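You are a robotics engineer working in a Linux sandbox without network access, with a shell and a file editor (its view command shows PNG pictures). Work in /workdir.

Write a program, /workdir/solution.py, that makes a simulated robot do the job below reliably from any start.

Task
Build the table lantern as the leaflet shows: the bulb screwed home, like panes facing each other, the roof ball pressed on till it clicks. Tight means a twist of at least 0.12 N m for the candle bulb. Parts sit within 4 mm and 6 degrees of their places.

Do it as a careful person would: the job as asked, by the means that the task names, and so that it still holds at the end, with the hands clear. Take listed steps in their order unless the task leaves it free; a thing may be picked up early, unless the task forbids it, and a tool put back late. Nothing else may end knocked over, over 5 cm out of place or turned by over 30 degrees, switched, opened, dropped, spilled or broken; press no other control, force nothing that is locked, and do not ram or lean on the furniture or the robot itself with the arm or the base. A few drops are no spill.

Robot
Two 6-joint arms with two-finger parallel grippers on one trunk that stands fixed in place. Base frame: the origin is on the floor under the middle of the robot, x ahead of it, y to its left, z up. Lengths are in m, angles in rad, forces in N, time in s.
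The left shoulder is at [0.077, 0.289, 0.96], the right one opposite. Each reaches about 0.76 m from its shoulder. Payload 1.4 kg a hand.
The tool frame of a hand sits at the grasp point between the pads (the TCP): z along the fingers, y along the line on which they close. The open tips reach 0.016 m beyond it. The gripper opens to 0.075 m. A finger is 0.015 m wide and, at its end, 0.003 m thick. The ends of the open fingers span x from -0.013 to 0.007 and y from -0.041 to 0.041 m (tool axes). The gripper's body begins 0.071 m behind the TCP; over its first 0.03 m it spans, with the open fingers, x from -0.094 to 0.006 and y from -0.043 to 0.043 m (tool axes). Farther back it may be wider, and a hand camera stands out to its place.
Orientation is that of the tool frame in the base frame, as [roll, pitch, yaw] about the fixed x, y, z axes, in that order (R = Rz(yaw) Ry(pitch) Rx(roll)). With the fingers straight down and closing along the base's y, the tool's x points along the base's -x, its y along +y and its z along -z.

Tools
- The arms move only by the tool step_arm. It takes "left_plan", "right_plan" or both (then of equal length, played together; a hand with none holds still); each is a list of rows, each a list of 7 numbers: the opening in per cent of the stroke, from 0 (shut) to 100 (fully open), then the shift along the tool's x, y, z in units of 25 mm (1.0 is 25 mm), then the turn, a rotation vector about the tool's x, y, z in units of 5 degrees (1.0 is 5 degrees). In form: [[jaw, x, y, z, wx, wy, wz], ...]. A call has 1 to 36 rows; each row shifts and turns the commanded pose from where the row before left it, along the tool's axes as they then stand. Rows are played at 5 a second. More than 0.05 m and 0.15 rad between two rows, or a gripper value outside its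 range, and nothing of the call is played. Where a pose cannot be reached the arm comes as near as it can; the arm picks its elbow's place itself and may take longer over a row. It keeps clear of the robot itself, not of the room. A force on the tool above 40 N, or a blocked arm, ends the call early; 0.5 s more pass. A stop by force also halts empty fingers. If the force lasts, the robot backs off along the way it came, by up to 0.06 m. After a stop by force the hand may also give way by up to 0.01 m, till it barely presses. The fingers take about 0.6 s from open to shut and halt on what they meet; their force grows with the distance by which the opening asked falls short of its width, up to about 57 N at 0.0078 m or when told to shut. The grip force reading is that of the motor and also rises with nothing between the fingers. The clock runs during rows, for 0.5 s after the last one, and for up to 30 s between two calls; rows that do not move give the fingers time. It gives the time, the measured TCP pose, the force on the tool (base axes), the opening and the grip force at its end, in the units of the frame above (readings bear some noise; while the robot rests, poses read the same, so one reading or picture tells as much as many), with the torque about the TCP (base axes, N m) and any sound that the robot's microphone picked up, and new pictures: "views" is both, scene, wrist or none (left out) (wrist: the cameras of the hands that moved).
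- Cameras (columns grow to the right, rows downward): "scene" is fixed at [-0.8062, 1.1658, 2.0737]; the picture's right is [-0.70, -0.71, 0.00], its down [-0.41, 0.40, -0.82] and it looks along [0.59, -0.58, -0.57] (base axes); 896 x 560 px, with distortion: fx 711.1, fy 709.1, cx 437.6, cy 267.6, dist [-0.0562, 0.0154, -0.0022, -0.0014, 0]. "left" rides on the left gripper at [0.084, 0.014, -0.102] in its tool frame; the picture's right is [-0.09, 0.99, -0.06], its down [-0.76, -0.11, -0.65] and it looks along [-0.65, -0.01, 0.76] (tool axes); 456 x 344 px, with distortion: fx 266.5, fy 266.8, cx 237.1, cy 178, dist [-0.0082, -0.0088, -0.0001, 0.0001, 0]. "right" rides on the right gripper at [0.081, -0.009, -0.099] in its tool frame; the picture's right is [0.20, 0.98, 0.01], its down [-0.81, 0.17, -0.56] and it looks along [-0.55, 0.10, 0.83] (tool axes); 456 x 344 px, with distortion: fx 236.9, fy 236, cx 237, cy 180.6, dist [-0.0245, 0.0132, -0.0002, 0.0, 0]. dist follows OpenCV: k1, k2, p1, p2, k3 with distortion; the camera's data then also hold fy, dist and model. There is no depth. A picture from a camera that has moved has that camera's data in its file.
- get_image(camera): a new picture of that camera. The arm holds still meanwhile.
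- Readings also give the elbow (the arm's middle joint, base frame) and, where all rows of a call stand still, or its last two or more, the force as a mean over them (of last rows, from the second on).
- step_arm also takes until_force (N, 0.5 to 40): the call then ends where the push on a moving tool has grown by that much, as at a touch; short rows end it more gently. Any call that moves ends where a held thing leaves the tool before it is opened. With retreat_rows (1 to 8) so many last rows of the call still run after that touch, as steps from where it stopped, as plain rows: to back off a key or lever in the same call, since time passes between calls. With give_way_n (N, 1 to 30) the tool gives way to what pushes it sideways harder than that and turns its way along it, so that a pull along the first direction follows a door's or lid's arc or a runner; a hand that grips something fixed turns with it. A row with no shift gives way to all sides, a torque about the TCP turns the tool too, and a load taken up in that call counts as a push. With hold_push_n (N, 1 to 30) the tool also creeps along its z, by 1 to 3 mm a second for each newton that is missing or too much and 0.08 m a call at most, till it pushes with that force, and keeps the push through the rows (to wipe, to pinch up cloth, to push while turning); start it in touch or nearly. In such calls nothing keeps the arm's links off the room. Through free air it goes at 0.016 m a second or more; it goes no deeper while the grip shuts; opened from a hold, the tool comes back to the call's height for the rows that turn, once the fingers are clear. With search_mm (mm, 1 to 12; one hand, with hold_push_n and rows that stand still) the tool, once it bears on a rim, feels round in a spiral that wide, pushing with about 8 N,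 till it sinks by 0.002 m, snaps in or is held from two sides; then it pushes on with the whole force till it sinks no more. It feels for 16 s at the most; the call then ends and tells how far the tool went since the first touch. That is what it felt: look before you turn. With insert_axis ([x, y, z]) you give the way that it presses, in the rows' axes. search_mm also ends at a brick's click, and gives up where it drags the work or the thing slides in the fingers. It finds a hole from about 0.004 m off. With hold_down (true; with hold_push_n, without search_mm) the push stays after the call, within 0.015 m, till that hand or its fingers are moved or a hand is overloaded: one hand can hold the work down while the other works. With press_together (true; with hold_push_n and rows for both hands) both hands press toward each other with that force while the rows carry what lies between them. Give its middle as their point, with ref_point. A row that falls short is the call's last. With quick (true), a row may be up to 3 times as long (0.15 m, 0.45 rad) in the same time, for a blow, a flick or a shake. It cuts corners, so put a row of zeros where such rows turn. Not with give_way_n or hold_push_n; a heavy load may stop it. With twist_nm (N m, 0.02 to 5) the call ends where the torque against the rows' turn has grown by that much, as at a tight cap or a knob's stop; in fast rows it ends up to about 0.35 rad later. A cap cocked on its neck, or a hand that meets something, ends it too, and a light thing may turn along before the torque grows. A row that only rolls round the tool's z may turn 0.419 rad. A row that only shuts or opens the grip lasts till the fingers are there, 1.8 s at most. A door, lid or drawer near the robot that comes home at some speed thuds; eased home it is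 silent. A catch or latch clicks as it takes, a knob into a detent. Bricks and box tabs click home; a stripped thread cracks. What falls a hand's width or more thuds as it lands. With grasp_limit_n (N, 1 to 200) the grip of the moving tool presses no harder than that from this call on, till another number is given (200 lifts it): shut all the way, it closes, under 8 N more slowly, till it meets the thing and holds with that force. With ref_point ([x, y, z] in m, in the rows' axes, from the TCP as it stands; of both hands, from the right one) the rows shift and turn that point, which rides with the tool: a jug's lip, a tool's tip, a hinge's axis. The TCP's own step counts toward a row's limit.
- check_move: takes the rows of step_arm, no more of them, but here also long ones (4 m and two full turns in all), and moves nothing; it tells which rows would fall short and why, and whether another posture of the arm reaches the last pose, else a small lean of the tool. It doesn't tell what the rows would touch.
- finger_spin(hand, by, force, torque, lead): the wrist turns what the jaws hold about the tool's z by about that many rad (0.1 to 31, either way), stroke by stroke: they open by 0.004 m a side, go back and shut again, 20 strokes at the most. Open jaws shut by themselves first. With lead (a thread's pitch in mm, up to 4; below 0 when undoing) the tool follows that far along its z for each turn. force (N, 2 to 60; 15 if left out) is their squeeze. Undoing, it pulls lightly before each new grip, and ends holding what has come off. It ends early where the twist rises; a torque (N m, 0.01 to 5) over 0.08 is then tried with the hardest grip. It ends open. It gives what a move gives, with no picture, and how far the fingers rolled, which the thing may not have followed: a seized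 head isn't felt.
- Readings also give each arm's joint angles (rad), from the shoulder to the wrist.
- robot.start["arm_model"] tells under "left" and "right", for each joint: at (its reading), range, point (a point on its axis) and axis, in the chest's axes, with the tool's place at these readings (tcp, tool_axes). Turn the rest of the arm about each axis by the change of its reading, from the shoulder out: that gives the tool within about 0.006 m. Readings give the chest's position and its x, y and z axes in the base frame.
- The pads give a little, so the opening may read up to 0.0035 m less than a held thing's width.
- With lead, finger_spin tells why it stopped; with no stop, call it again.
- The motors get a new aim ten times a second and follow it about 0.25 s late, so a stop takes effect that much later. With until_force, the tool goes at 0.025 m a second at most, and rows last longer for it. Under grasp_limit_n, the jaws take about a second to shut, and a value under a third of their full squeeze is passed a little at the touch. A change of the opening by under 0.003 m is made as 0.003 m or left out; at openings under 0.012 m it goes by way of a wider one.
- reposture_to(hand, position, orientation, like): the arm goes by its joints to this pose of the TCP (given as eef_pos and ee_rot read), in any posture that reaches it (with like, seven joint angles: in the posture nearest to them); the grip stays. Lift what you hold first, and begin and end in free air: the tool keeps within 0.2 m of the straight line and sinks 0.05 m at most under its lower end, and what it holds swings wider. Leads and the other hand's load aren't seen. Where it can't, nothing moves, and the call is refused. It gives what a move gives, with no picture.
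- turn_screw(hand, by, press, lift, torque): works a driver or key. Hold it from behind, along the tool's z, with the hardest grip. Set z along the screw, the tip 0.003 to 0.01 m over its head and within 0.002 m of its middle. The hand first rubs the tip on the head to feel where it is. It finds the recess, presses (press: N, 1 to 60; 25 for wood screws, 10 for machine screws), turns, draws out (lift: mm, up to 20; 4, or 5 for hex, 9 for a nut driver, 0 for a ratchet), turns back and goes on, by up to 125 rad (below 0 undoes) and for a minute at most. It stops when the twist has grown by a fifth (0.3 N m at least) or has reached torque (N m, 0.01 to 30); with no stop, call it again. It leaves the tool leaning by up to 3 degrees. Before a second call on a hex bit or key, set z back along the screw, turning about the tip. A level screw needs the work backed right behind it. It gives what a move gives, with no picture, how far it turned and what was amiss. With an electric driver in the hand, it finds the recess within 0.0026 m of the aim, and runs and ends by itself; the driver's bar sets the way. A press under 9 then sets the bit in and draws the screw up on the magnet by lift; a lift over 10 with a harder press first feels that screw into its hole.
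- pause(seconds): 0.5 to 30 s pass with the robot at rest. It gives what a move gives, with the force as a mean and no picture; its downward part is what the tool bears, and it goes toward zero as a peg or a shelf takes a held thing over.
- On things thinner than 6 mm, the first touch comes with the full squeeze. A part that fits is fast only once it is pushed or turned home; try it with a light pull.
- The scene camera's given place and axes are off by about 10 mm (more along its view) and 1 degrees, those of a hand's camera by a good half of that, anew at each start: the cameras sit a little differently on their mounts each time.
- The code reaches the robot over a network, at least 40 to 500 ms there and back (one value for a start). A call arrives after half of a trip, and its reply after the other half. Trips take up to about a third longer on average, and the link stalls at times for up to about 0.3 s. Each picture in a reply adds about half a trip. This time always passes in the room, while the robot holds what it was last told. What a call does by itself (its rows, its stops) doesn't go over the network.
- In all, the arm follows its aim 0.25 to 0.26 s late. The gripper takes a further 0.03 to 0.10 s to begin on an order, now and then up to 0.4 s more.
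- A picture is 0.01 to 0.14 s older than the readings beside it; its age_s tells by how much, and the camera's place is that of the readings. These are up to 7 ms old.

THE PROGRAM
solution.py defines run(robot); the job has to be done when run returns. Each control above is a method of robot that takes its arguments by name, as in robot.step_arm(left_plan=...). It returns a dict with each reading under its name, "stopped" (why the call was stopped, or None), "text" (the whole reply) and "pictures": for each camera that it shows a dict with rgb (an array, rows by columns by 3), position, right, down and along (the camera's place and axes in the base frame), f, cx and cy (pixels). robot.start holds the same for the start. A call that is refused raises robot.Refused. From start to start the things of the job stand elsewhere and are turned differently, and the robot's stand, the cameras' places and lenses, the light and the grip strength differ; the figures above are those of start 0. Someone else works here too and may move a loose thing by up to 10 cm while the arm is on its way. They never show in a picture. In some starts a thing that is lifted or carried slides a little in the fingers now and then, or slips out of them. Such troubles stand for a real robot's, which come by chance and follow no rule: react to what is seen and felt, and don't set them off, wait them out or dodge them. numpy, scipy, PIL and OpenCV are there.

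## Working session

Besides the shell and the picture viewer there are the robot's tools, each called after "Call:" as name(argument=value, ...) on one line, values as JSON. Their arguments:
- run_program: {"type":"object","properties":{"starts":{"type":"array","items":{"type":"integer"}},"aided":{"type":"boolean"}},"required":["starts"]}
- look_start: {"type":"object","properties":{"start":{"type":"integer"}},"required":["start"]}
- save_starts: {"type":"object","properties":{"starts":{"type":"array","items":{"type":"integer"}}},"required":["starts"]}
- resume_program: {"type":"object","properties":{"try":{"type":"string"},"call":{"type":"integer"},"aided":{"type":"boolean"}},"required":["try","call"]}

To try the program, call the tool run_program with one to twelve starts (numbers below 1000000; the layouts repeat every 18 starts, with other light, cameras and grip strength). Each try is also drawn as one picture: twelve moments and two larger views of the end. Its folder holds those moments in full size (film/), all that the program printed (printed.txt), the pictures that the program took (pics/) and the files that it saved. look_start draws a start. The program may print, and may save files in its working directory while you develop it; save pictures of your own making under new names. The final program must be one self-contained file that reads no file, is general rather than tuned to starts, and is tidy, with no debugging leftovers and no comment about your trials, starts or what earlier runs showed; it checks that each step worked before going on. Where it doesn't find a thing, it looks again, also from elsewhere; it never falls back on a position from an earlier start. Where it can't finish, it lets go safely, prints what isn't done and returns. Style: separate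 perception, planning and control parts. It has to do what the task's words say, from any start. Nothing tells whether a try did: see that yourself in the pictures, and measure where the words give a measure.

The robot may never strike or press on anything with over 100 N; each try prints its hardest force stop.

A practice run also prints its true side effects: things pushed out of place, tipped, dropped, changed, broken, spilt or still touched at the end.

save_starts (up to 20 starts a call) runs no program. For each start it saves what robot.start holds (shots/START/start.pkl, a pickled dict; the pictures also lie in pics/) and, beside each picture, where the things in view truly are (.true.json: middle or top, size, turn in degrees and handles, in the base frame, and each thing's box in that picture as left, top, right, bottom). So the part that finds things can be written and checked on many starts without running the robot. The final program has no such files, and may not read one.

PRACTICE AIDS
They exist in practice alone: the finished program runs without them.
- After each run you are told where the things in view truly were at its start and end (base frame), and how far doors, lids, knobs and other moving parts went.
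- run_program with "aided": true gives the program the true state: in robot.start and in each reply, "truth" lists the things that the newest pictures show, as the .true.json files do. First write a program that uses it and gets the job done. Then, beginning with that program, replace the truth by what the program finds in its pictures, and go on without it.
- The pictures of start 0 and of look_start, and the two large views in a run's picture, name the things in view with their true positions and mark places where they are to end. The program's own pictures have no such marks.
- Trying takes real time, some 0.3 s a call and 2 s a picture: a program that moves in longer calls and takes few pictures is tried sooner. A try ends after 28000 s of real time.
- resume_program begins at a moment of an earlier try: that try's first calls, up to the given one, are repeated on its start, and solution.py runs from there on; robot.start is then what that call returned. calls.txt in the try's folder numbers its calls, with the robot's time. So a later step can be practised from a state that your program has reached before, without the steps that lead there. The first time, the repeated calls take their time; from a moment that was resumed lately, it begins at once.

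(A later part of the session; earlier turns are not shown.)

```bash
cd /workdir && cat src/30_planning.py src/40_control.py
```

```text
# ==================================================================================================
# Planning
# ==================================================================================================

STROKE = 0.075
MARGINS = np.array([1.5, 4, 8, 14, 24]) * MM
HAND_POINTS = np.r_[SHAPES["hand"].surface(13), SHAPES["camera mount"].surface(11)] * MM
FINGER_POINTS = SHAPES["finger+"].surface(6) * MM
LINK_POINTS = {2: Shape().block((0, 270), (-35, 35), (20, 95)).surface(45) * MM,
               3: Shape().block((-35, 115), (-42, 42), (-40, 100)).surface(35) * MM}


def hand_points(*widths):
    fingers = [(FINGER_POINTS + (0, width / 2, 0)) * (1, sign, 1)
               for width in widths for sign in (1, -1)]
    return np.concatenate([HAND_POINTS] + fingers)


def arm_points(arm, joints, tool_points):
    frames = arm.kinematics.frames(joints)
    return np.concatenate([apply(frames[-1], tool_points)]
                          + [apply(frames[i], points) for i, points in LINK_POINTS.items()], -2)


class Relief:
    """A height map of the bench. Beyond the surveyed ground it rises, as anything may stand there."""

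    CELL, ORIGIN, SHAPE = 2 * MM, np.array([-0.2, -0.9]), (600, 900)

    def __init__(self, world, ignore=()):
        self.x, self.y = np.indices(self.SHAPE) * self.CELL + self.ORIGIN[:, None, None]
        free = self.cover(np.r_[world.ground, [(-0.2, -0.6), (-0.2, 0.6), (0.2, -0.5), (0.2, 0.5)]])
        beyond = cv2.distanceTransform(1 - free, cv2.DIST_L2, 3) * self.CELL
        self.heights = world.table_height() + np.clip(1.3 * (beyond - 0.04), 0, 0.27)
        self.heights[(self.x < 0.16) & (abs(self.y) < 0.41)] = 0.87
        self.heights[(self.x < 0.1) & (abs(self.y) < 0.12)] = 2
        for body in world.family(world.table):
            if not set(body.chain()) & set(ignore):
                self.draw(body.shape, world.pose(body), world.unit_of(body))
        self.levels = None

    def cells(self, points):
        cells = np.round((points[..., :2] - self.ORIGIN) / self.CELL).astype(np.int32)
        return np.clip(cells, 0, np.array(self.SHAPE, np.int32) - 1)

    def cover(self, points):
        hull = cv2.convexHull(self.cells(points)[:, ::-1].copy())
        return cv2.fillConvexPoly(np.zeros(self.SHAPE, np.uint8), hull, 1)

    def draw(self, shape, pose, size):
        for corners, planes in zip(shape.corners, shape.solids):
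            points = apply(pose, corners * size)
            under = np.nonzero(self.cover(points))
            normals = planes[:, :3] @ pose[:3, :3].T
            offsets = planes[:, 3] * size - normals @ pose[:3, 3]
            roofs = normals[:, 2] > 0.3
            tops = -(np.c_[self.x[under], self.y[under]] @ normals[roofs, :2].T + offsets[roofs])
            tops = np.minimum((tops / normals[roofs, 2]).min(1), points[:, 2].max())
            self.heights[under] = np.maximum(self.heights[under], tops)
        self.levels = None
        return self

    def clearance(self, points):
        """For each set of points, the largest of the margins that all of them keep."""
        if self.levels is None:
            self.levels = []
            for margin in MARGINS:
                disc = cv2.getStructuringElement(cv2.MORPH_ELLIPSE,
                                                 (2 * int(margin / self.CELL + 0.3) + 1,) * 2)
                self.levels.append(cv2.dilate(self.heights.astype(np.float32), disc).ravel() + margin)
        cells = self.cells(points) @ (self.SHAPE[1], 1)
        return np.max([margin * (points[..., 2] > level[cells]).all(-1)
                       for margin, level in zip(MARGINS, self.levels)], 0)


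class Space:
    """Where one arm may go, with the other arm standing where it is."""

    def __init__(self, world, side, ignore=()):
        self.arm = world.arms[side]
        self.relief = Relief(world, ignore)
        self.points = self.tool_points(world, self.arm)
        other = world.arms[other_side(side)]
        self.other = cKDTree(arm_points(other, other.true_joints(), self.tool_points(world, other)))

    @staticmethod
    def tool_points(world, arm):
        to_tool = invert(world.pose(arm.hand))
        load = [apply(to_tool @ world.pose(body), body.shape.surface(8) * world.scale)
                for body in world.family(arm.hand) if body.in_kit]
        return np.concatenate([hand_points(arm.width)] + load)

    def clearance(self, joints):
        joints = np.nan_to_num(joints, nan=9)
        points = arm_points(self.arm, joints, self.points)
        apart = self.other.query(points[:, ::9], distance_upper_bound=0.08)[0].min(1) - 0.045
        inward = norm(points[:, :len(self.points), :2] - self.arm.kinematics.base[:2], axis=2).min(1)
        clearance = np.minimum(self.relief.clearance(points), np.minimum(apart, inward - 0.075))
        return np.where(self.arm.room(joints) > 0.03, np.maximum(clearance, 0), -1)

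    def route(self, start, goal):
        """Joint waypoints of a free way; near its two ends it may be as tight as they are."""
        if self.arm.room(goal) <= 0.03:
            raise Setback("out of the %s arm's reach" % self.arm.side)
        ends = np.array([start, goal])
        tightness = np.maximum(self.clearance(ends), 0)

        def free(a, b):
            way = np.linspace(a, b, int(joint_distance(a, b) / 0.012) + 3)[1:-1]
            needed = np.min(0.5 * tightness + 0.25 * (joint_distance(way[:, None], ends) - 0.02), 1)
            return (self.clearance(way) >= np.clip(needed, 0, 0.02)).all()

        way = [start, goal] if free(start, goal) else self.explore(start, goal, free)
        waypoints = [start]
        while len(way) > 1:
            way = way[next((i for i in range(len(way) - 1, 1, -1) if free(way[0], way[i])), 1):]
            waypoints.append(way[0])
        return waypoints

    @staticmethod
    def explore(start, goal, free):
        """Grows a random tree from either end, more widely as it goes on, till they meet."""
        random = np.random.default_rng(0)
        trees = [[[start]], [[goal]]]
        for count in range(1500):
            tree, other = trees[count % 2], trees[1 - count % 2]
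            width = min(0.12 + count / 300, 0.9)
            aim = (start + (goal - start) * random.random()
                   + width * (random.normal(size=6) - (0, 1, 0.3, 0, 0, 0)))
            branch = min(tree, key=lambda way: joint_distance(way[-1], aim))
            stride = min(1, random.uniform(0.03, 0.25) / joint_distance(branch[-1], aim))
            step = branch[-1] + (aim - branch[-1]) * stride
            if free(branch[-1], step):
                tree.append(branch + [step])
                rest = min(other, key=lambda way: joint_distance(way[-1], step))
                if free(step, rest[-1]):
                    return (tree[-1] + rest[::-1])[::-1 if count % 2 else 1]
        raise Setback("no free way for the arm")


def joint_distance(a, b):
    """Roughly how far the hand travels between two postures, in m."""
    return norm((a - b) * (0.5, 0.5, 0.4, 0.3, 0.25, 0.15), axis=-1)


Grasp = namedtuple("Grasp", "pose width depth cost")
Transfer = namedtuple("Transfer", "cost side grasp goal")


def grasp_table(kind, scale):
    """Rows of x, y, z, heading, tilt, width, depth under the part's top, and cost."""
    squares = np.arange(4) * QUARTER
    if kind == "plinth":
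        heading, tilt = grid(np.arange(24) * 15 * DEG, np.arange(0, 50, 10) * DEG)
        return 0, 0, HOLDER_TOP - 7, heading, tilt, 30, 7, 0.5 * tilt
    if kind == "bulb":
        heading, tilt = grid(np.arange(24) * 15 * DEG, np.arange(-180, 180, 10) * DEG)
        return 0, 0, BULB_MIDDLE, heading, tilt, 35, 31, 20 * abs(tilt)
    if kind == "post":
        z, heading, tilt = grid([124, 108, 85], squares, np.arange(-180, 180, 7.5) * DEG)
        return 0, 0, z, heading, tilt, 20, POST_LENGTH - z, 2 * (tilt - 0.1) ** 2 + abs(z - 112) / 60
    if kind == "pane":
        x, depth, heading, tilt = grid(np.arange(-30, 31, 10), [14, 26, 38], [0, np.pi],
                                       np.arange(-30, 80, 7.5) * DEG)
        return x, 0, PANE_HEIGHT - depth, heading, tilt, 3, depth, 2 * (tilt - 0.2) ** 2 + (x / 25) ** 2
    if kind == "frame":
        bar, along, flip, tilt = grid(squares, [-15, 0, 15], [-QUARTER, QUARTER],
                                      np.arange(-10, 50, 5) * DEG)
        spot = ((FRAME_HALF + FRAME_INNER) / 2 + 1j * along) * np.exp(1j * bar)
        z = (3 + 16 * np.cos(tilt) + 6 * abs(np.sin(tilt))) * MM / scale
        return spot.real, spot.imag, z, bar + flip, tilt, 28, 0, 2 * (tilt - 0.2) ** 2 + abs(along) / 50
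    if kind == "roof":
        heading, tilt = grid(squares, np.arange(-10, 65, 5) * DEG)
        return 0, 0, VENT_TOP + 2, heading, tilt, 30, 10, 2 * (tilt - 0.2) ** 2
    heading, tilt = grid(np.arange(24) * 15 * DEG, np.arange(-180, 180, 5) * DEG)
    return 0, 0, 18, heading, tilt, 20, 10, 0.5 * tilt ** 2


def grasps_on(kind, scale):
    """All grasps of a kind of part, as arrays: tool poses in the part's axes, in m."""
    x, y, z, heading, tilt, width, depth, cost = np.broadcast_arrays(*grasp_table(kind, scale))
    poses = shift(x * scale, y * scale, z * scale) @ attitude(heading, tilt)
    return Grasp(poses, width * scale, depth * scale, cost)


def standoff(tool, depth):
    return tool @ shift(z=-(np.minimum(depth, 0.04) + 0.032))


def reach_cost(arm, tools, depth, rise):
    """Cost of tool poses that are come to along the fingers and left straight up by rise."""
    stages = tools, standoff(tools, depth), shift(z=rise) @ tools
    joints = np.array([arm.kinematics.inverse(stage) for stage in stages])
    room = np.where(np.ptp(joints, axis=0).max(-1) < 1.2, arm.room(joints).min(0), -1)
    return np.where(room > 0.06, 0.1 / np.clip(room, 0.06, 0.4), np.inf)


def access_cost(space, places, grasps, rise, wanted=True):
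    """For each pose of a part and each grasp: how awkward or tight it is; infinite if impossible."""
    tools = places[:, None] @ grasps.pose
    cost = np.where(wanted, reach_cost(space.arm, tools, grasps.depth, rise), np.inf)
    chosen = np.argwhere(np.isfinite(cost))
    points = hand_points(grasps.width.max() + 12 * MM)
    for chunk in np.array_split(chosen, len(chosen) // 500 + 1):
        index = tuple(chunk.T)
        joints = space.arm.kinematics.inverse(tools[index])
        clearance = space.relief.clearance(arm_points(space.arm, joints, points))
        cost[index] += np.where(clearance > 0, 3 * MM / np.maximum(clearance, MM), np.inf)
    return cost


def plan_transfer(world, body, goals, goal_costs=0.0, lift=0.03, rise=0.03, sides=SIDES):
    """The best arm, grasp and goal for taking a part from where it is to one of the goal poses."""
    grasps = grasps_on(body.kind, world.scale)
    options = [Transfer(np.inf, None, None, None)]
    for side in sides:
        space = Space(world, side, [body])
        picking = access_cost(space, world.pose(body)[None], grasps, lift) + grasps.cost
        cost = picking + access_cost(space, goals, grasps, rise, np.isfinite(picking))
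        cost += np.reshape(goal_costs, (-1, 1))
        goal, grasp = np.unravel_index(cost.argmin(), cost.shape)
        options.append(Transfer(cost[goal, grasp], side, Grasp(*(v[grasp] for v in grasps)), goal))
    return min(options, key=lambda option: option.cost)


def plan_view(world, side, points, elevation=35 * DEG, unlike=(), near=0.2):
    """A free tool pose whose camera shows the points, from another side than the given eyes do."""
    arm, space, target = world.arms[side], Space(world, side), points.mean(0)
    heading, tilt, distance, across = grid(np.arange(24) * 15 * DEG, np.arange(-10, 70, 10) * DEG,
                                           near * np.array([0.85, 1, 1.2, 1.5, 1.9]), [-0.35, 0, 0.35])
    ray = unit(np.c_[np.full(len(across), -0.36), across, np.ones(len(across))])
    tools = shift(*target) @ attitude(heading, tilt) @ shift(
        *(-arm.camera.local[:3, 3] - ray * distance[:, None]).T)
    joints = arm.kinematics.inverse(tools)
    eyes = (tools @ arm.camera.local)[:, :3, 3]
    sight = unit(eyes - target)
    cost = (distance / near + 1.5 * abs(np.arcsin(sight[:, 2]) - elevation) + 0.5 * abs(across)
            + 0.7 * joint_distance(joints, arm.true_joints()))
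    for eye in unlike:
        cost += 1.2 * (unit(sight[:, :2]) @ unit((eye - target)[:2])) ** 2
    usable = np.flatnonzero(arm.room(joints) > 0.1)
    usable = usable[np.argsort(cost[usable])]
    best, best_cost = None, np.inf
    for chunk in np.array_split(usable, len(usable) // 100 + 1):
        for i in chunk[space.clearance(joints[chunk]) >= 0.014]:
            if cost[i] > best_cost:
                return best
            seen = world.unhidden(eyes[i], points, world.family(arm.hand)).mean()
            if seen > 0.1 and cost[i] + 4 * (1 - seen) < best_cost:
                best, best_cost = tools[i], cost[i] + 4 * (1 - seen)
    return best


# ==================================================================================================
# Control
# ==================================================================================================

class Drive:
    """Moves the arms. Aims lead the wanted joint angles by the lag that friction causes."""

    LAG = np.array([3, 8, 5, 3, 4, 4]) * 1e-3
    STIFFNESS = np.array([80, 80, 80, 40, 10, 10])

    def __init__(self, robot, world):
        self.robot, self.world, self.reply = robot, world, robot.start
        self.aims = {side: arm.joints for side, arm in world.arms.items()}
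        self.drift = {side: np.zeros(6) for side in SIDES}
        self.jaws = {side: arm.width for side, arm in world.arms.items()}
        self.sounds = ""

    def take(self, reply):
        """Takes in the readings of a reply and returns its pictures."""
        self.reply = reply
        self.sounds += " ".join(line for line in reply["text"].lower().splitlines() if "sound" in line or "heard" in line)
        self.world.take_readings({side: arm.read(reply) for side, arm in self.world.arms.items()})
        return [Picture(side, data, self.world.readings)
                for side, data in reply.get("pictures", {}).items() if side in SIDES]

    def picture(self, side):
        return Picture(side, self.robot.get_image(camera=side)["pictures"][side], self.world.readings)

    def resync(self, side):
        self.aims[side], self.drift[side] = self.world.arms[side].joints, np.zeros(6)

    def tool(self, side):
        return self.world.pose(self.world.arms[side].hand)

    def lead(self, side):
        return self.aims[side] - self.drift[side] - self.world.arms[side].joints

    def send(self, side, aims, **options):
        """Plays joint aims as rows; tells whether all of them were played."""
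        kinematics = self.world.arms[side].kinematics
        jaw = float(np.clip(100 * self.jaws[side] / STROKE, 0, 100))
        for chunk in np.array_split(aims, (len(aims) - 1) // 36 + 1):
            poses = kinematics.forward(np.r_[[self.aims[side]], chunk])
            steps = [to_vector(invert(a) @ b) for a, b in zip(poses, poses[1:])]
            rows = [[jaw] + (step / np.repeat([25 * MM, 5 * DEG], 3)).tolist() for step in steps]
            self.take(self.robot.step_arm(**{side + "_plan": rows}, **options))
            self.aims[side] = chunk[-1]
            if self.reply["stopped"] or "out of reach" in self.reply["text"]:
                self.resync(side)
                return False
        return True

    def follow(self, side, way, **options):
        """Moves through true joint angles, one row each."""
        arm = self.world.arms[side]
        last, lead, aims = arm.joints, self.lead(side), []
        for reading in map(arm.reading_for, way):
            move = reading - last
            wanted = np.sign(move) * self.LAG
            rate = np.where((wanted - lead) * move > 0, self.LAG / 0.8e-3, 0.5)
            lead = lead + np.clip(wanted - lead, -rate * abs(move), rate * abs(move))
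            aims.append(reading + lead + self.drift[side])
            last = reading
        aims[:0] = np.linspace(self.aims[side], aims[0], 5 if len(aims) < 3 else 3)[1:-1]
        return self.send(side, np.array(aims + aims[-1:]), **options)

    def posture(self, side, pose):
        arm = self.world.arms[side]
        return arm.kinematics.inverse(pose @ invert(arm.hand.local))

    def glide(self, side, goal, speed=0.06, **options):
        """Moves the tool in a straight line."""
        way = self.posture(side, straight(self.tool(side), goal, speed / 5, 0.08))
        if self.world.arms[side].room(way).min() < 0:
            raise Setback("the %s arm is at the end of its reach" % side)
        return self.follow(side, way, **options)

    def travel(self, side, goal):
        """Moves the tool to a pose by a free way."""
        arm = self.world.arms[side]
        waypoints = np.array(Space(self.world, side).route(arm.true_joints(), self.posture(side, goal)))
        way = []
        for start, end in zip(waypoints, waypoints[1:]):
            count = int(max(joint_distance(start, end) / 0.018, abs(end - start).max() / 0.06)) + 3
            while True:
                eased = (1 - np.cos(np.linspace(0, np.pi, count))) / 4 + np.linspace(0, 0.5, count)
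                leg = start + np.outer(eased, end - start)
                poses = arm.kinematics.forward(leg)
                steps = np.array([to_vector(step) for step in invert(poses[:-1]) @ poses[1:]])
                if (norm(steps.reshape(-1, 2, 3), axis=2) < (0.033, 0.11)).all():
                    break
                count += 2
            way += list(leg[1:])
        if not self.follow(side, way):
            raise Setback("the %s arm was stopped on its way" % side)
        excess = self.lead(side) - np.clip(self.lead(side), -1.8 * self.LAG, 1.8 * self.LAG)
        self.drift[side] = self.drift[side] + excess

    def set_jaws(self, side, width, force=200):
        self.jaws[side] = width
        self.send(side, np.array([self.aims[side]] * 3), grasp_limit_n=force)
        return self.world.arms[side].width
```

```bash
cd /workdir && cat dev/hooks.py dev/job0.py dev/e1.py dev/e2.py dev/e3.py dev/build.py dev/mock.py dev/show.py dev/lib.py dev/lay.py dev/prof.py dev/log.sh; ls runs
```

```text
# ---- DEV HOOKS
import pickle,time,base64,zlib,traceback,json
np.set_printoptions(precision=2,suppress=True,linewidth=190)
REC=[];CALLS=[0];T00=time.time()
def say(*a):
    with open('log.txt','a') as f: print('[%d]'%CALLS[0],*a,file=f)
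def dump_world(w):
    B=w.bodies
    return dict(scale=w.scale,cov=w.covariance.copy(),ground=w.ground,readings=w.readings,
        bodies=[{k:(B.index(v) if k=='parent' and v else v) for k,v in b.__dict__.items() if k!='shape'} for b in B],
        arms={s:dict(errors=a.errors.copy(),joints=a.joints,levers=a.levers,width=a.width) for s,a in w.arms.items()})
def load_world(start,d):
    w=World(start);n=len(w.bodies)
    w.bodies+=[Body(b['kind'],None,None,None) for b in d['bodies'][n:]]
    for b,e in zip(w.bodies,d['bodies']):
        b.__dict__.update(e);b.parent=None if e['parent'] is None else w.bodies[e['parent']]
    w.scale,w.covariance,w.ground,w.readings,w.cache=d['scale'],d['cov'].astype(float),d['ground'],d['readings'],{}
    for s,a in w.arms.items(): a.__dict__.update({k:np.copy(v) if k!='width' else v for k,v in d['arms'][s].items()})
    return w
def slim(start):
    s={k:v for k,v in start.items() if k not in('pictures','truth')}
    s['pictures']={c:{k:v for k,v in p.items() if k!='rgb'} for c,p in start['pictures'].items()};return s
class Spy:
    def __init__(s,robot): s._r=robot;s.start=robot.start;s.Refused=robot.Refused;s.world=None
    def __getattr__(s,name):
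        def f(**k):
            r=getattr(s._r,name)(**k);CALLS[0]+=1
            side=k.get('hand') or k.get('camera') or ('left' if 'left_plan' in k else 'right')
            if name!='check_move':
                extra=[l for l in r['text'].split('\n') if l and not l.startswith(('left_','right_','chest','t:','truth')) and 'allow a turn' not in l]
                if name!='get_image': say('   .',name,side[0],len(k.get(side+'_plan',[])),{a:(np.round(b,2).tolist() if not isinstance(b,(str,bool)) else b) for a,b in k.items() if 'plan' not in a and a!='hand'} or '','t%.0f'%r['t'],np.round(np.array(r[side+'_eef_pos'])*1e3,1),r[side+'_ft_force'],r[side+'_wrist_torque'],'w%.1f'%(r[side+'_gripper_width']*1e3),r[side+'_grip_force'],*extra)
                if name!='get_image':
                    with open('moves.pkl','ab') as o: pickle.dump((CALLS[0],name,k,{a:b for a,b in r.items() if a not in('pictures','truth')},dict(s.drive.aims)),o)
                if r.get('pictures'):
                    d=dump_world(s.world);s.truth=r.get('truth')
                    with open('rec.pkl','ab') as o: pickle.dump((CALLS[0],r,d),o)
            return r
        return f
def checkpoint(name,job):
    d=job.drive
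    pickle.dump(dict(call=CALLS[0],start=job.first,world=dump_world(job.world),drive=dict(aims=dict(d.aims),drift=dict(d.drift),jaws=dict(d.jaws))),open('ck_%s.pkl'%name,'wb'));say('CHECKPOINT',name)
def make_job(robot,ck=None):
    spy=Spy(robot)
    if ck:
        c=pickle.loads(zlib.decompress(base64.b64decode(ck)));spy.start=c['start'];job=Job(spy);CALLS[0]=c['call']
        job.world.__dict__.update(load_world(c['start'],c['world']).__dict__);job.drive.__dict__.update(c['drive']);job.first=c['start']
    else:
        job=Job(spy);job.first=slim(robot.start)
    spy.world=job.world;spy.drive=job.drive
    with open('rec.pkl','wb') as o: pickle.dump((CALLS[0],job.first if ck else robot.start,dump_world(job.world)),o)
    return job
def vec(p): return np.round(to_vector(p)/np.repeat([MM,DEG],3),1)
class Job:
    def __init__(self,robot):
        self.world=World(robot.start);self.drive=Drive(robot,self.world);self.robot=robot
    def look(self,side,focus=()):
        w=self.world;p=self.drive.picture(side)
        rest=[b for b in w.bodies if b.in_kit and not set(b.chain())&set(focus) and b.kind not in('bulb','ball')]
        m=w.try_fit(p,rest)
        for b in focus: m.update(w.try_fit(p,w.family(b),0.3))
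        say('look',side,' '.join('%s %.2f/%d'%(b.kind,*v) for b,v in m.items()));return p
    def survey(self):
        w,d=self.world,self.drive;P=[];T={}
        for p in d.take(self.robot.start): w.try_fit(p,w.arms[p.side].fingers)
        w.ground=np.array([(0.2,-0.4),(0.7,-0.4),(0.7,0.4),(0.2,0.4)])
        for s,g in (('left',1),('right',-1)):
            d.jaws[s]=0
            for x,y,z,h,t in ((0.34,0.12,0.98,-25,0),(0.45,0.2,0.97,-80,0),(0.3,0.0,0.96,0,0),(0.33,0.3,1.0,-50,0)):
                d.travel(s,shift(x,g*y,z)@attitude(g*h*DEG,t*DEG)) if w.arms[s].room(d.posture(s,shift(x,g*y,z)@attitude(g*h*DEG,t*DEG)))>0.04 else say('skip')
                P.append(d.picture(s));w.try_fit(P[-1],w.arms[s].fingers)
                for t in self.robot.truth+self.robot.start['truth']:
                    if 'size' in t: T[(t['name'],*np.round(t['centre'][:2],2))]=t
        def of(n): return sorted([t for t in T.values() if t['name']==n],key=lambda t:t['centre'][0])
        def flat(t): return shift(*t['centre'][:2])@turn('z',t['yaw']*DEG)
        def refit(bs,least=0.6):
            for p in P:
                w.take_readings(p.readings);w.try_fit(p,bs,least)
        pl=w.add('plinth',w.table,flat(of('lantern plinth')[0]),spread(15,0,0,2));refit([pl]);off=pl.local@invert(flat(of('lantern plinth')[0]));off=shift(*(pl.local-flat(of('lantern plinth')[0]))[:3,3]);self.off=off;say('offset',vec(off))
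        c=np.array([t['centre'][:2] for t in of('grooved post')]);yaw=np.arctan2(*(c[-1]-c[0])[::-1])
        r1=w.add('post rack',w.table,off@shift(*c.mean(0))@turn('z',yaw),spread(3,0,0,1))
        r2=w.add('pane rack',w.table,off@shift(*np.mean([t['centre'][:2] for t in of('lantern pane')],0))@turn('z',yaw),spread(4,0,0,1))
        for x,t in zip(POST_SLOTS,of('grooved post')): w.add('post',r1,shift(x,0,6)@turn('z',np.round((t['yaw']*DEG-yaw)/QUARTER)*QUARTER),spread(.4,.3,.3,1))
        for x in PANE_SLOTS: w.add('pane',r2,shift(x,0,5)@turn('z',-QUARTER),np.array([.5*MM,.7*MM,.3*MM,3*DEG,.1*DEG,.5*DEG]))
        w.add('bulb',r1,shift(BULB_SLOT,0,8),spread(1,.5,4,0))
        w.add('frame',w.table,off@flat(of('top frame')[0]),spread(3,0,0,1));w.add('roof',w.table,off@flat(of('copper roof')[0]),spread(3,0,0,1))
        self.ball=of('roof ball')[0]
        refit([b for b in w.bodies if b.in_kit and b.kind not in('pane','bulb')],0.5)
        for b in w.all('pane'): refit([b],0.4)
        w0=World(self.robot.start);n=len(w0.covariance)
        w.covariance[:]=0;w.covariance[:n,:n]=w0.covariance
        for b in w.bodies:
            if b.in_kit: w.forget(b.slots,spread(5,0,0,1) if b.parent is w.table else spread(.4,.3,1,1))
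        for p in d.take(self.robot.start)[:0]+P:
            w.take_readings(p.readings);w.try_fit(p,w.arms[p.side].fingers);say(np.round(pooled(w.try_fit(p,[b for b in w.bodies if b.in_kit and b.kind!='bulb']).values()),2))
        say('scale',w.scale*1e3,[a.errors[0]/DEG for a in w.arms.values()])
    def park(self,side):
        a=self.world.arms[side];self.drive.travel(side,a.kinematics.forward(np.array([-0.35,0.0,1.6,1.25,1.57,0])))
    def pick(self,body,plan,lift,force=200):
        w,d,side,g=self.world,self.drive,plan.side,plan.grasp;arm=w.arms[side]
        say('PICK',body.kind,side,plan.cost,vec(g.pose),'tilt',(np.pi-lean_of(w.pose(body)@g.pose))/DEG)
        d.jaws[side]=g.width+0.016
        d.travel(side,standoff(w.pose(body)@g.pose,g.depth));self.look(side,[body])
        d.glide(side,w.pose(body)@g.pose);self.look(side,[body])
        for i in range(3):
            e=vec(invert(w.pose(body)@g.pose)@d.tool(side));say('grasp err',e)
            if norm(e[:3])<1.2: break
            d.glide(side,w.pose(body)@g.pose)
        say('width',d.set_jaws(side,0,force)*1e3,g.width*1e3)
        w.hand_over(body,arm.hand);w.loosen(body,spread(1,1,1.5,1.5),g.pose[:3,3])
        d.glide(side,shift(z=lift)@d.tool(side),0.04);self.look(side,[body]);say('in hand',vec(body.local@g.pose))
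    def hover(self,side,body,goal,tol=0.6,n=4,eyes=()):
        w,d=self.world,self.drive
        for i in range(n):
            d.glide(side,goal()@invert(body.local),0.03)
            for s in (side,)+tuple(eyes): self.look(s,[body])
            e=vec(invert(goal())@w.pose(body));say('hover err',e,'lead',d.lead(side)*1e3)
            if abs(e[:2]).max()<tol: break
    def release(self,side,body,parent,depth=0.02):
        w,d=self.world,self.drive
        d.set_jaws(side,w.arms[side].width+0.012);w.hand_over(body,parent);w.loosen(body,spread(1,1,1,1))
        d.glide(side,standoff(d.tool(side),depth));self.look(side,[body]);say('released',vec(w.metric(body.local) if parent.in_kit else body.local))
    def shove(self,body,goals):
        w,d=self.world,self.drive;plan=plan_transfer(w,body,goals);side=plan.side;goal=goals[plan.goal]
        self.pick(body,plan,0.025);d.travel(side,shift(z=0.025)@goal@invert(body.local));w.loosen(body,spread(1,1,1,1));self.look(side,[body]);say('in hand',vec(body.local@plan.grasp.pose))
        d.glide(side,shift(z=-0.002)@goal@invert(body.local),0.025);say('down',vec(invert(goal)@w.pose(body)))
        self.release(side,body,w.table);p=body.local;w.put(body,w.table,shift(*p[:2,3])@turn('z',yaw_of(p)),spread(2,0,0,2));self.look(side,[body]);self.park(side)
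    def watch(self,side,points,**k):
        w,d=self.world,self.drive;d.jaws[side]=0
        T=plan_view(w,side,points,unlike=[w.pose(w.arms[other_side(side)].camera)[:3,3]],**k);say('view',vec(T));d.travel(side,T)
    def truth(self,name):
        say('TRUTH',[(t['centre'],t.get('yaw'),t.get('tilt'),t.get('foot_top_z')) for t in self.robot.truth if name in t['name']])
def run(robot):
    job=make_job(robot,CK)
    try: experiment(job,job.world,job.drive)
    except Exception: say(traceback.format_exc())
def run(robot):
    job=make_job(robot,CK);w,d=job.world,job.drive
    try:
        job.survey();checkpoint('survey',job)
        job.park('left');job.park('right');z=w.table_height()
        job.shove(w.one('frame'),shift(0.36,0.33,z)@turn('z',np.arange(8)*45*DEG));checkpoint('frame',job)
        job.shove(w.one('plinth'),shift(0.35,-0.01,z)@turn('z',np.arange(4)*QUARTER));checkpoint('plinth',job)
        b,pl=w.one('bulb'),w.one('plinth');L=shift(z=HOLDER_TOP)@turn('z',np.arange(24)*15*DEG)
        plan=plan_transfer(w,b,w.pose(pl)@w.metric(L));side=plan.side
        job.pick(b,plan,0.035,15)
        d.travel(side,shift(z=0.02)@w.pose(pl)@w.metric(L[plan.goal])@invert(b.local))
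        d.jaws['right']=0;d.travel('right',shift(0.31,-0.10,0.93)@attitude(65*DEG,15*DEG))
        job.look('right',[b]);job.look('left',[b]);checkpoint('bulb',job)
    except Exception: say(traceback.format_exc());print(traceback.format_exc()[-600:])
def experiment(job,w,d):
    pass
    z=w.table_height()
    b,pl=w.one("bulb"),w.one("plinth")
    B=np.array([0.54,-0.075,z+0.01])
    d.jaws['right']=0.04
    for h,t,dz in ((-30,25,0.04),(-10,25,0.03),(20,20,0.09),(-45,30,0.03)):
        G=shift(*B)@shift(z=dz)@attitude(h*DEG,t*DEG)
        try: d.travel('right',G);job.look('right')
        except Setback as e: say(e)
    job.park('right')
    L=shift(z=HOLDER_TOP)@turn("z",np.arange(24)*15*DEG);plan=plan_transfer(w,b,w.pose(pl)@w.metric(L));job.pick(b,plan,0.035,15)
    G=shift(*w.pose(pl)[:3,3])@shift(z=(HOLDER_TOP+BULB_MIDDLE+20)*w.scale)
    d.travel("left",G@attitude(-20*DEG,0))
    for h,e in ((-20,30),(-75,30),(0,15)):
        job.park('right')
        d.travel('left',G@attitude(h*DEG,0));job.look('left',[b])
        job.watch('right',apply(w.pose(b),np.array([(0,0,-3),(0,0,-10)])*w.scale),elevation=e*DEG,near=0.17)
        job.look('right',[b]);job.truth('bulb')
    checkpoint('bulb',job)
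def experiment(job,w,d):
    b,pl=w.one("bulb"),w.one("plinth")
    d.travel('right',shift(0.26,-0.2,0.95)@attitude(55*DEG,25*DEG))
    C=shift(*w.pose(pl)[:2,3],d.tool('left')[2,3]-0.003)
    H=[h for h in range(-180,180,5) if w.arms['left'].room(d.posture('left',C@attitude(h*DEG,0)))>0.1];say(H[0],H[-1])
    for i in range(9):
        d.glide('left',C@attitude(20*DEG,0));say('err',vec(invert(C@attitude(20*DEG,0))@d.tool('left')))
        d.set_jaws('left',0,10)
        for h in (-20,-60,-100,-140):
            G=C@attitude(h*DEG,0);ok=d.glide('left',G,twist_nm=0.2);say('err',vec(invert(G)@d.tool('left')),d.lead('left')*1e3)
            if not ok: break
        d.set_jaws('left',0.048);job.look('right',[pl]);job.truth('bulb');job.truth('plinth')
        if not ok and job.__dict__.setdefault('stops',[]): break
        if not ok: job.stops.append(1)
    d.glide('left',shift(z=0.07)@d.tool('left'));checkpoint('screwed',job)
"""python dev/build.py [exp.py [checkpoint]] -> solution.py"""
import sys,glob,base64,zlib,pickle
s=''.join(open(f).read() for f in sorted(glob.glob('/workdir/src/*.py')))
if len(sys.argv)>1:
    ck=None
    if len(sys.argv)>2:
        b=open(sys.argv[2],'rb').read();ck=base64.b64encode(zlib.compress(b)).decode();print('resume at call',pickle.loads(b)['call'])
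    s+=open('/workdir/dev/hooks.py').read()+'\nCK=%r\n'%ck+''.join(open(f).read() for f in sys.argv[1].split(','))
compile(s,'solution.py','exec');open('/workdir/solution.py','w').write(s);print(len(s.splitlines()),'lines')
"""dry run of solution.py (built with a checkpoint) on an ideal kinematic robot with blank pictures"""
import os,sys,pickle;os.environ['OPENBLAS_NUM_THREADS']='1'
os.makedirs('/tmp/mock',exist_ok=True);os.chdir('/tmp/mock');os.system('rm -f /tmp/mock/*')
exec(compile(open('/workdir/solution.py').read(),'/workdir/solution.py','exec'))
class Mock:
    Refused=RuntimeError
    def __init__(s):
        c=pickle.loads(zlib.decompress(base64.b64decode(CK)));s.start=c['start'];s.k={h:Kinematics(s.start['arm_model'][h],np.round(s.start['chest position'],3)) for h in SIDES}
        s.T={h:s.k[h].forward(c['drive']['aims'][h]) for h in SIDES};s.w=dict(c['drive']['jaws']);s.t=0
    def reply(s):
        r=dict(stopped=None,text='',t=s.t,pictures={},truth=[])
        for h in SIDES:
            q=s.k[h].inverse(s.T[h]);r.update({h+'_joint angles':np.insert(q,2,0),h+'_eef_pos':s.T[h][:3,3],h+'_gripper_width':s.w[h],h+'_ft_force':[0,0,0],h+'_wrist_torque':[0,0,0],h+'_grip_force':0})
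        return r
    def step_arm(s,**k):
        for h in SIDES:
            for row in k.get(h+'_plan',[]):
                v=np.array(row[1:])*np.repeat([.025,5*DEG],3);assert norm(v[:3])<=.05 and norm(v[3:])<=.15 or norm(v[:5])<1e-9,row
                s.T[h]=s.T[h]@from_vector(v);s.w[h]=row[0]*.00075;s.t+=.2
        s.t+=1;return s.reply()
    def get_image(s,camera): return dict(pictures={camera:dict(s.start['pictures'][camera],rgb=np.zeros((344,456,3),np.uint8))},text='',truth=[])
    def __getattr__(s,n): return lambda **k:s.reply()
run(Mock());L=open('log.txt').read();print(L[L.index('Traceback'):] if 'Traceback' in L else 'mock ok: '+L[-200:])
"""python dev/show.py run cols scale call[:cx,cy,w,h]...  (world after the picture)"""
from lib import *
exec(open('/workdir/dev/hooks.py').read())
def records(run):
    R=[]
    with open(glob.glob(f'/workdir/runs/{run}*')[0]+'/rec.pkl' if not os.path.exists(f'/workdir/runs/{run}') else f'/workdir/runs/{run}/rec.pkl','rb') as f:
        while True:
            try: R.append(pickle.load(f))
            except Exception: return R
def at(R,call):
    i=[r[0] for r in R].index(call,1);w=load_world(R[0][1],R[i][2]);s=[s for s in SIDES if s in R[i][1]['pictures']][0]
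    return w,Picture(s,R[i][1]['pictures'][s],w.readings),R[i][1]
if __name__=='__main__':
    R=records(sys.argv[1]);ims=[]
    for a in sys.argv[4:]:
        c,*rest=a.split(':');raw=c[-1]=='r';w,p,r=at(R,int(c.rstrip('r')))
        crop=[float(x) for x in rest[0].split(',')] if rest else None
        if crop: crop=[456-crop[0],344-crop[1],crop[2],crop[2]*344/456]
        ims.append(draw(w,p,912/crop[2] if crop else 2,bodies=[w.table] if raw else None,crop=crop))
    mont(ims,'/workdir/dev/a.png',int(sys.argv[2]),float(sys.argv[3]),rot=False)
import glob,sys,os,pickle,time
os.environ.setdefault('OPENBLAS_NUM_THREADS','1')
sys.path.insert(0,'/workdir/dev')
for f in sorted(glob.glob('/workdir/src/*.py')): exec(compile(open(f).read(),f,'exec'))
from mont import mont
np.set_printoptions(precision=2,suppress=True,linewidth=170)
def draw(w,pic,z=2,bodies=None,crop=None):
    im=cv2.resize((255*(pic.rgb/255)**0.7).astype(np.uint8),None,fx=z,fy=z,interpolation=cv2.INTER_CUBIC)
    m=w.marks(pic,bodies or w.bodies)
    if m:
        for p in w.predict(pic,m)[0]: cv2.circle(im,tuple(int(x) for x in np.round(((p+0.5)*z-0.5)*8)),5,(0,255,255),-1,cv2.LINE_AA,3)
    if crop is not None: im=cv2.getRectSubPix(im,(int(crop[2]*z),int(crop[3]*z)),(crop[0]*z,crop[1]*z))
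    return im[::-1,::-1].copy()
def pics_of(w,replies):
    return [Picture(s,r['pictures'][s],{h:a.read(r) for h,a in w.arms.items()}) for r in replies for s in SIDES if s in r.get('pictures',{})]
from kin0 import *
import json
def layout(s):
    th={}
    for c in ['scene','left','right']:
        for t in json.load(open(f'/workdir/shots/{s}/pics/000_{c}.true.json'))['things']:
            if 'size' in t: th.setdefault(t['name'],{})[tuple(t['centre'])]=t
    return {k:list(v.values()) for k,v in th.items()}
def rng_(h,p,z0,z1,yaw,m=0.1):
    t=[t for t in range(-60,95,5) if all(ok(h,down([*p,z],yaw,t),m) for z in (z0,z1))]
    return f'{h[0]}{(yaw+180)%360-180:.0f}:{t[0]}..{t[-1]}' if t else ''
if __name__=='__main__':
  for s in (0,3,5,8,9,12,17):
    L=layout(s);p=L['lantern plinth'][0];sc=p['size'][0]/148;z=p['foot_top_z'][0];c=np.array(p['centre'][:2])
    f=lambda c,a,b,y,n=4:' '.join(x for h in SG for k in range(n) if (x:=rng_(h,c,z+a*sc,z+b*sc,y+360/n*k)))
    print('==',s,c)
    for h in SG: print(' bulb',h,{t:sum(ok(h,down([*c,z+95*sc],y,t),.1) for y in range(-180,180,5))*5 for t in (0,15,30,45)})
    for i in (0,3): t=L['grooved post'][i];print(' pickpost',f(t['centre'][:2],120,160,t['yaw']))
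    print(' post',f(c,130,170,p['yaw']))
    P=sorted(L['lantern pane'],key=lambda t:t['centre'][0])
    for t in (P[0],P[3]): print(' pickpane',f(t['centre'][:2],105,140,t['yaw'],2))
    print(' pane',f(c,135,260,p['yaw']))
    print(' ball',f(c,220,245,p['yaw']))
    t=L['top frame'][0];print(' pickframe',f(t['centre'][:2],15,60,t['yaw']))
    t=L['copper roof'][0];print(' pickroof',f(t['centre'][:2],50,90,t['yaw']))
from show import *
def section(w,p,b,zs=(-5,95),half=25,k=8,yaw=None,off=0):
    T=w.pose(b);eye=to_local(T,w.view_of(p)[:3,3]);a=np.arctan2(eye[1],eye[0])+QUARTER if yaw is None else yaw
    u,z=np.meshgrid(np.arange(-half*k,half*k)/k,np.arange(zs[1]*k,zs[0]*k,-1)/k)
    X=np.dstack([u*np.cos(a)+off*np.sin(a),u*np.sin(a)-off*np.cos(a),z])*w.scale
    px=p.project(apply(invert(w.view_of(p))@T,X.reshape(-1,3))).reshape(*u.shape,2).astype(np.float32)
    im=cv2.remap(p.rgb,px,None,cv2.INTER_CUBIC);im=(255*np.clip(im/np.percentile(im,99),0,1)**0.8).astype(np.uint8)
    for zz in range(0,zs[1],10):
        y=int((zs[1]-zz)*k);cv2.putText(im,str(zz),(0,y),0,0.4,(255,0,0))
        for uu in range(-half//5*5,half+1,5): cv2.circle(im,(int((uu+half)*k),y),1,(255,0,0),-1)
    for r,h,_,_ in b.shape.rings[::2]:
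        for s in (1,-1): cv2.circle(im,(int((s*r+half)*k),int((zs[1]-h)*k)),1,(0,255,255),-1)
    return im
def settled(R,c):
    w,p,r=at(R,c);w.try_fit(p,[b for b in w.bodies if b.in_kit and b.kind not in('bulb','ball')]);return w,p,r
if __name__=='__main__':
    R=records('014');ims=[]
    for c in (86,93,99):
        w,p,r=settled(R,c);b=w.one('bulb');w.loosen(b,spread(1,1,1,1));w.try_fit(p,[b],0.2);ims.append(section(w,p,b))
    for c in (59,61):
        w,p,r=settled(R,c);b=w.add('ball',w.table,shift(0.536,-0.071,0.0096)@turn('z',(-45+150)*DEG)@turn('y',85*DEG)@shift(z=-0.017),np.array([.0005,.008,.008,.3,.02,0]));print(w.try_fit(p,[b],0.2).values(),vec(b.local));ims.append(section(w,p,b,(-5,35),14,14))
    mont(ims,'/workdir/dev/a.png',5,0.8,rot=False)
#!/bin/sh
# last run's log
cut -c1-${W:-200} $(ls -d /workdir/runs/* | tail -1)/log.txt
002_start7
003_start3
004_start10
004_start3
005_start15
006_start0
007_start0
008_start0
009_start0
010_start0
011_start0
012_start0
013_start0
014_start0
015_start0
016_start0
```

View /workdir/start0/pics/000_scene.png

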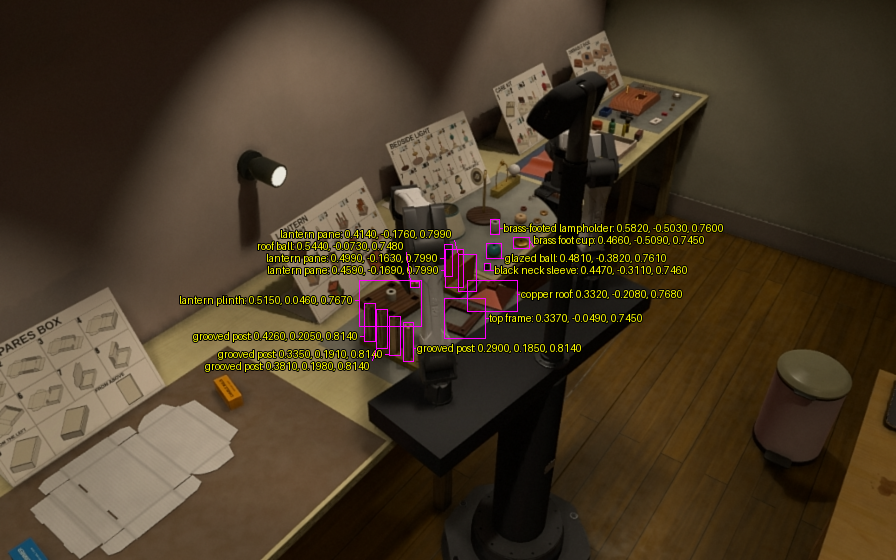

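```bash
cd /workdir && ls runs/016_start0 runs/016_start0/film runs/016_start0/pics | head -60; W=220 dev/log.sh | tail -20; cat shots/0/pics/000_scene.true.json | head -c 3000
```

```text
runs/016_start0:
calls.txt
ck_screwed.pkl
film
film.png
log.txt
moves.pkl
pics
printed.txt
rec.pkl
solution.py

runs/016_start0/film:
00_308s.png
01_326s.png
02_343s.png
03_366s.png
04_386s.png
05_407s.png
06_407s.png
07_431s.png
08_454s.png
09_479s.png
10_506s.png
11_513s.png

runs/016_start0/pics:
168_right.json
168_right.png
179_right.json
179_right.png
189_right.json
189_right.png
199_right.json
199_right.png
209_right.json
209_right.png
218_right.json
218_right.png
224_right.json
224_right.png
[168] err [ 3.   0.4  1.4  0.3  0.6 -0.3] [  5.12  11.58 -19.14   6.54  13.86  -6.29]
[169]    . step_arm l 11 {'twist_nm': 0.2} t490 [344.7 -22.9 837.1] [2.4, -2.9, -0.1] [-0.04, 0.06, 0.23] w31.7 10.6
[169] err [ 1.8  0.3  1.   0.1  0.2 -1.5] [  7.28  -6.54  -2.15  -1.22  10.06 -25.77]
[170]    . step_arm l 12 {'twist_nm': 0.2} t495 [345.2 -22.7 837.3] [-1.2, 2.5, 0.3] [0.01, 0.11, -0.09] w32.6 10.9 stopped in row 9 (left hand): the torque grew by the amount asked; the commanded pose is now the measure
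[170] err [  1.2   0.4   1.3  -0.4  -0.4 -12.9] [0. 0. 0. 0. 0. 0.]
[171]    . step_arm l 3 {'grasp_limit_n': 200} t497 [345.3 -23.  837.4] [1.2, -1.3, 0.9] [-0.01, -0.01, -0.05] w48.6 0.1
[172] look right post rack 0.95/39 pane rack 0.86/56 post 0.97/40 post 0.94/38 post 0.86/18 pane 0.79/71 pane 0.92/63 pane 0.91/59 pane 0.48/55 frame 0.82/23 roof 0.85/106 plinth 0.86/119 bulb 0.75/3
[172] TRUTH [([0.351, -0.014, 0.821], 34.0, 0, [0.779, 0.863])]
[172] TRUTH [([0.351, -0.014, 0.767], -3.0, 0, [0.738, 0.796])]
[173]    . step_arm l 26  t503 [347.8 -25.3 835.5] [2.7, -3.1, -0.3] [0.01, 0.02, -0.02] w48.6 0.0
[173] err [ 1.5 -0.   2.4 -0.6  0.4 -0.1]
[174]    . step_arm l 3 {'grasp_limit_n': 10} t506 [346.9 -24.8 835.6] [1.2, -1.6, 0.0] [-0.03, 0.0, 0.01] w31.7 7.6
[175]    . step_arm l 11 {'twist_nm': 0.2} t508 [346.9 -25.2 835.3] [0.4, -1.0, 0.6] [0.01, 0.03, -0.05] w32.3 10.1 stopped in row 4 (left hand): the torque grew by the amount asked; the commanded pose is now the measure
[175] err [  1.5  -0.9   2.7  -0.5   0.7 -32.3] [0. 0. 0. 0. 0. 0.]
[176]    . step_arm l 3 {'grasp_limit_n': 200} t510 [346.7 -25.  834.8] [2.2, -1.5, 0.8] [0.01, 0.02, 0.01] w48.3 0.1
[177] look right post rack 0.96/42 pane rack 0.85/56 post 0.88/40 post 0.94/38 post 0.86/28 post 1.00/2 pane 0.84/71 pane 0.87/63 pane 0.90/59 pane 0.46/55 frame 0.82/25 roof 0.90/105 plinth 0.89/120 bulb 0.50/9
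[177] TRUTH [([0.351, -0.014, 0.821], 33.0, 0, [0.779, 0.863])]
[177] TRUTH [([0.351, -0.014, 0.767], -3.0, 0, [0.738, 0.796])]
[178]    . step_arm l 8  t513 [344.2 -21.5 900. ] [0.5, 0.4, -1.9] [-0.04, 0.0, -0.01] w48.3 0.1
[178] CHECKPOINT screwed
{"time_s": 0.0, "things": [{"name": "lantern plinth", "centre": [0.515, 0.046, 0.767], "size": [0.142, 0.142, 0.057], "yaw": -87.0, "tilt": 0, "foot_top_z": [0.738, 0.796], "box": [359, 280, 421, 326]}, {"name": "grooved post", "centre": [0.29, 0.185, 0.814], "size": [0.019, 0.019, 0.14], "yaw": -82.0, "tilt": 0, "foot_top_z": [0.744, 0.884], "box": [403, 322, 413, 361]}, {"name": "grooved post", "centre": [0.335, 0.191, 0.814], "size": [0.019, 0.019, 0.14], "yaw": 8.0, "tilt": 0, "foot_top_z": [0.744, 0.884], "box": [389, 316, 400, 355]}, {"name": "grooved post", "centre": [0.381, 0.198, 0.814], "size": [0.019, 0.019, 0.14], "yaw": -172.0, "tilt": 0, "foot_top_z": [0.744, 0.884], "box": [376, 309, 387, 348]}, {"name": "grooved post", "centre": [0.426, 0.205, 0.814], "size": [0.019, 0.019, 0.14], "yaw": -82.0, "tilt": 0, "foot_top_z": [0.744, 0.884], "box": [364, 303, 375, 341]}, {"name": "lantern pane", "centre": [0.414, -0.176, 0.799], "size": [0.088, 0.003, 0.111], "yaw": -82.0, "tilt": 3, "foot_top_z": [0.743, 0.854], "box": [458, 254, 476, 291]}, {"name": "lantern pane", "centre": [0.459, -0.169, 0.799], "size": [0.088, 0.003, 0.111], "yaw": -82.0, "tilt": 3, "foot_top_z": [0.743, 0.854], "box": [445, 249, 463, 287]}, {"name": "lantern pane", "centre": [0.499, -0.163, 0.799], "size": [0.088, 0.003, 0.111], "yaw": -82.0, "tilt": 3, "foot_top_z": [0.743, 0.854], "box": [444, 244, 452, 276]}, {"name": "lantern pane", "centre": [0.533, -0.158, 0.799], "size": [0.088, 0.003, 0.111], "yaw": -82.0, "tilt": 3, "foot_top_z": [0.743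, 0.854]}, {"name": "top frame", "centre": [0.337, -0.049, 0.745], "size": [0.13, 0.13, 0.012], "yaw": -75.0, "tilt": 0, "foot_top_z": [0.738, 0.751], "box": [444, 298, 485, 338]}, {"name": "copper roof", "centre": [0.332, -0.208, 0.768], "size": [0.117, 0.117, 0.059], "yaw": -73.0, "tilt": 0, "foot_top_z": [0.738, 0.798], "box": [467, 280, 517, 311]}, {"name": "roof ball", "centre": [0.544, -0.073, 0.748], "size": [0.02, 0.02, 0.027], "yaw": -45.0, "tilt": 86, "foot_top_z": [0.736, 0.76], "box": [410, 281, 419, 287]}, {"name": "brass foot cup", "centre": [0.466, -0.509, 0.745], "size": [0.053, 0.051, 0.013], "yaw": -66.0, "tilt": 0, "foot_top_z": [0.738, 0.751], "box": [513, 237, 529, 248]}, {"name": "glazed ball", "centre": [0.481, -0.382, 0.761], "size": [0.05, 0.048, 0.045], "yaw": -35.0, "tilt": 0, "foot_top_z": [0.738, 0.783], "box": [486, 243, 501, 258]}, {"name": "black neck sleeve", "centre": [0.447, -0.311, 0.746], "size": [0.02, 0.019, 0.014], "yaw": -115.0, "tilt": 0, "foot_top_z": [0.738, 0.753], "box": [484, 263, 490, 270]}, {"name": "brass-footed lampholder", "centre": [0.582, -0.503, 0.76], "size": [0.032, 0.032, 0.043], "yaw": 94.0, "tilt": 0, "foot_top_z": [0.738, 0.781], "box": [490, 219, 499, 234]}]}
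```

```bash
cd /workdir && python dev/show.py 016 2 0.8 177r 177 && ls runs/002_start7/pics runs/003_start3/pics | head -40
```

```text
runs/002_start7/pics:
000_left.json
000_left.png
000_right.json
000_right.png
000_scene.json
000_scene.png

runs/003_start3/pics:
000_left.json
000_left.png
000_right.json
000_right.png
000_scene.json
000_scene.png
001_left.json
001_left.png
018_left.json
018_left.png
020_left.json
020_left.png
021_left.json
021_left.png
022_left.json
022_left.png
023_left.json
023_left.png
023_scene.json
023_scene.png
027_right.json
027_right.png
028_right.json
028_right.png
031_right.json
031_right.png
032_right.json
032_right.png
033_right.json
033_right.png
034_right.json
```

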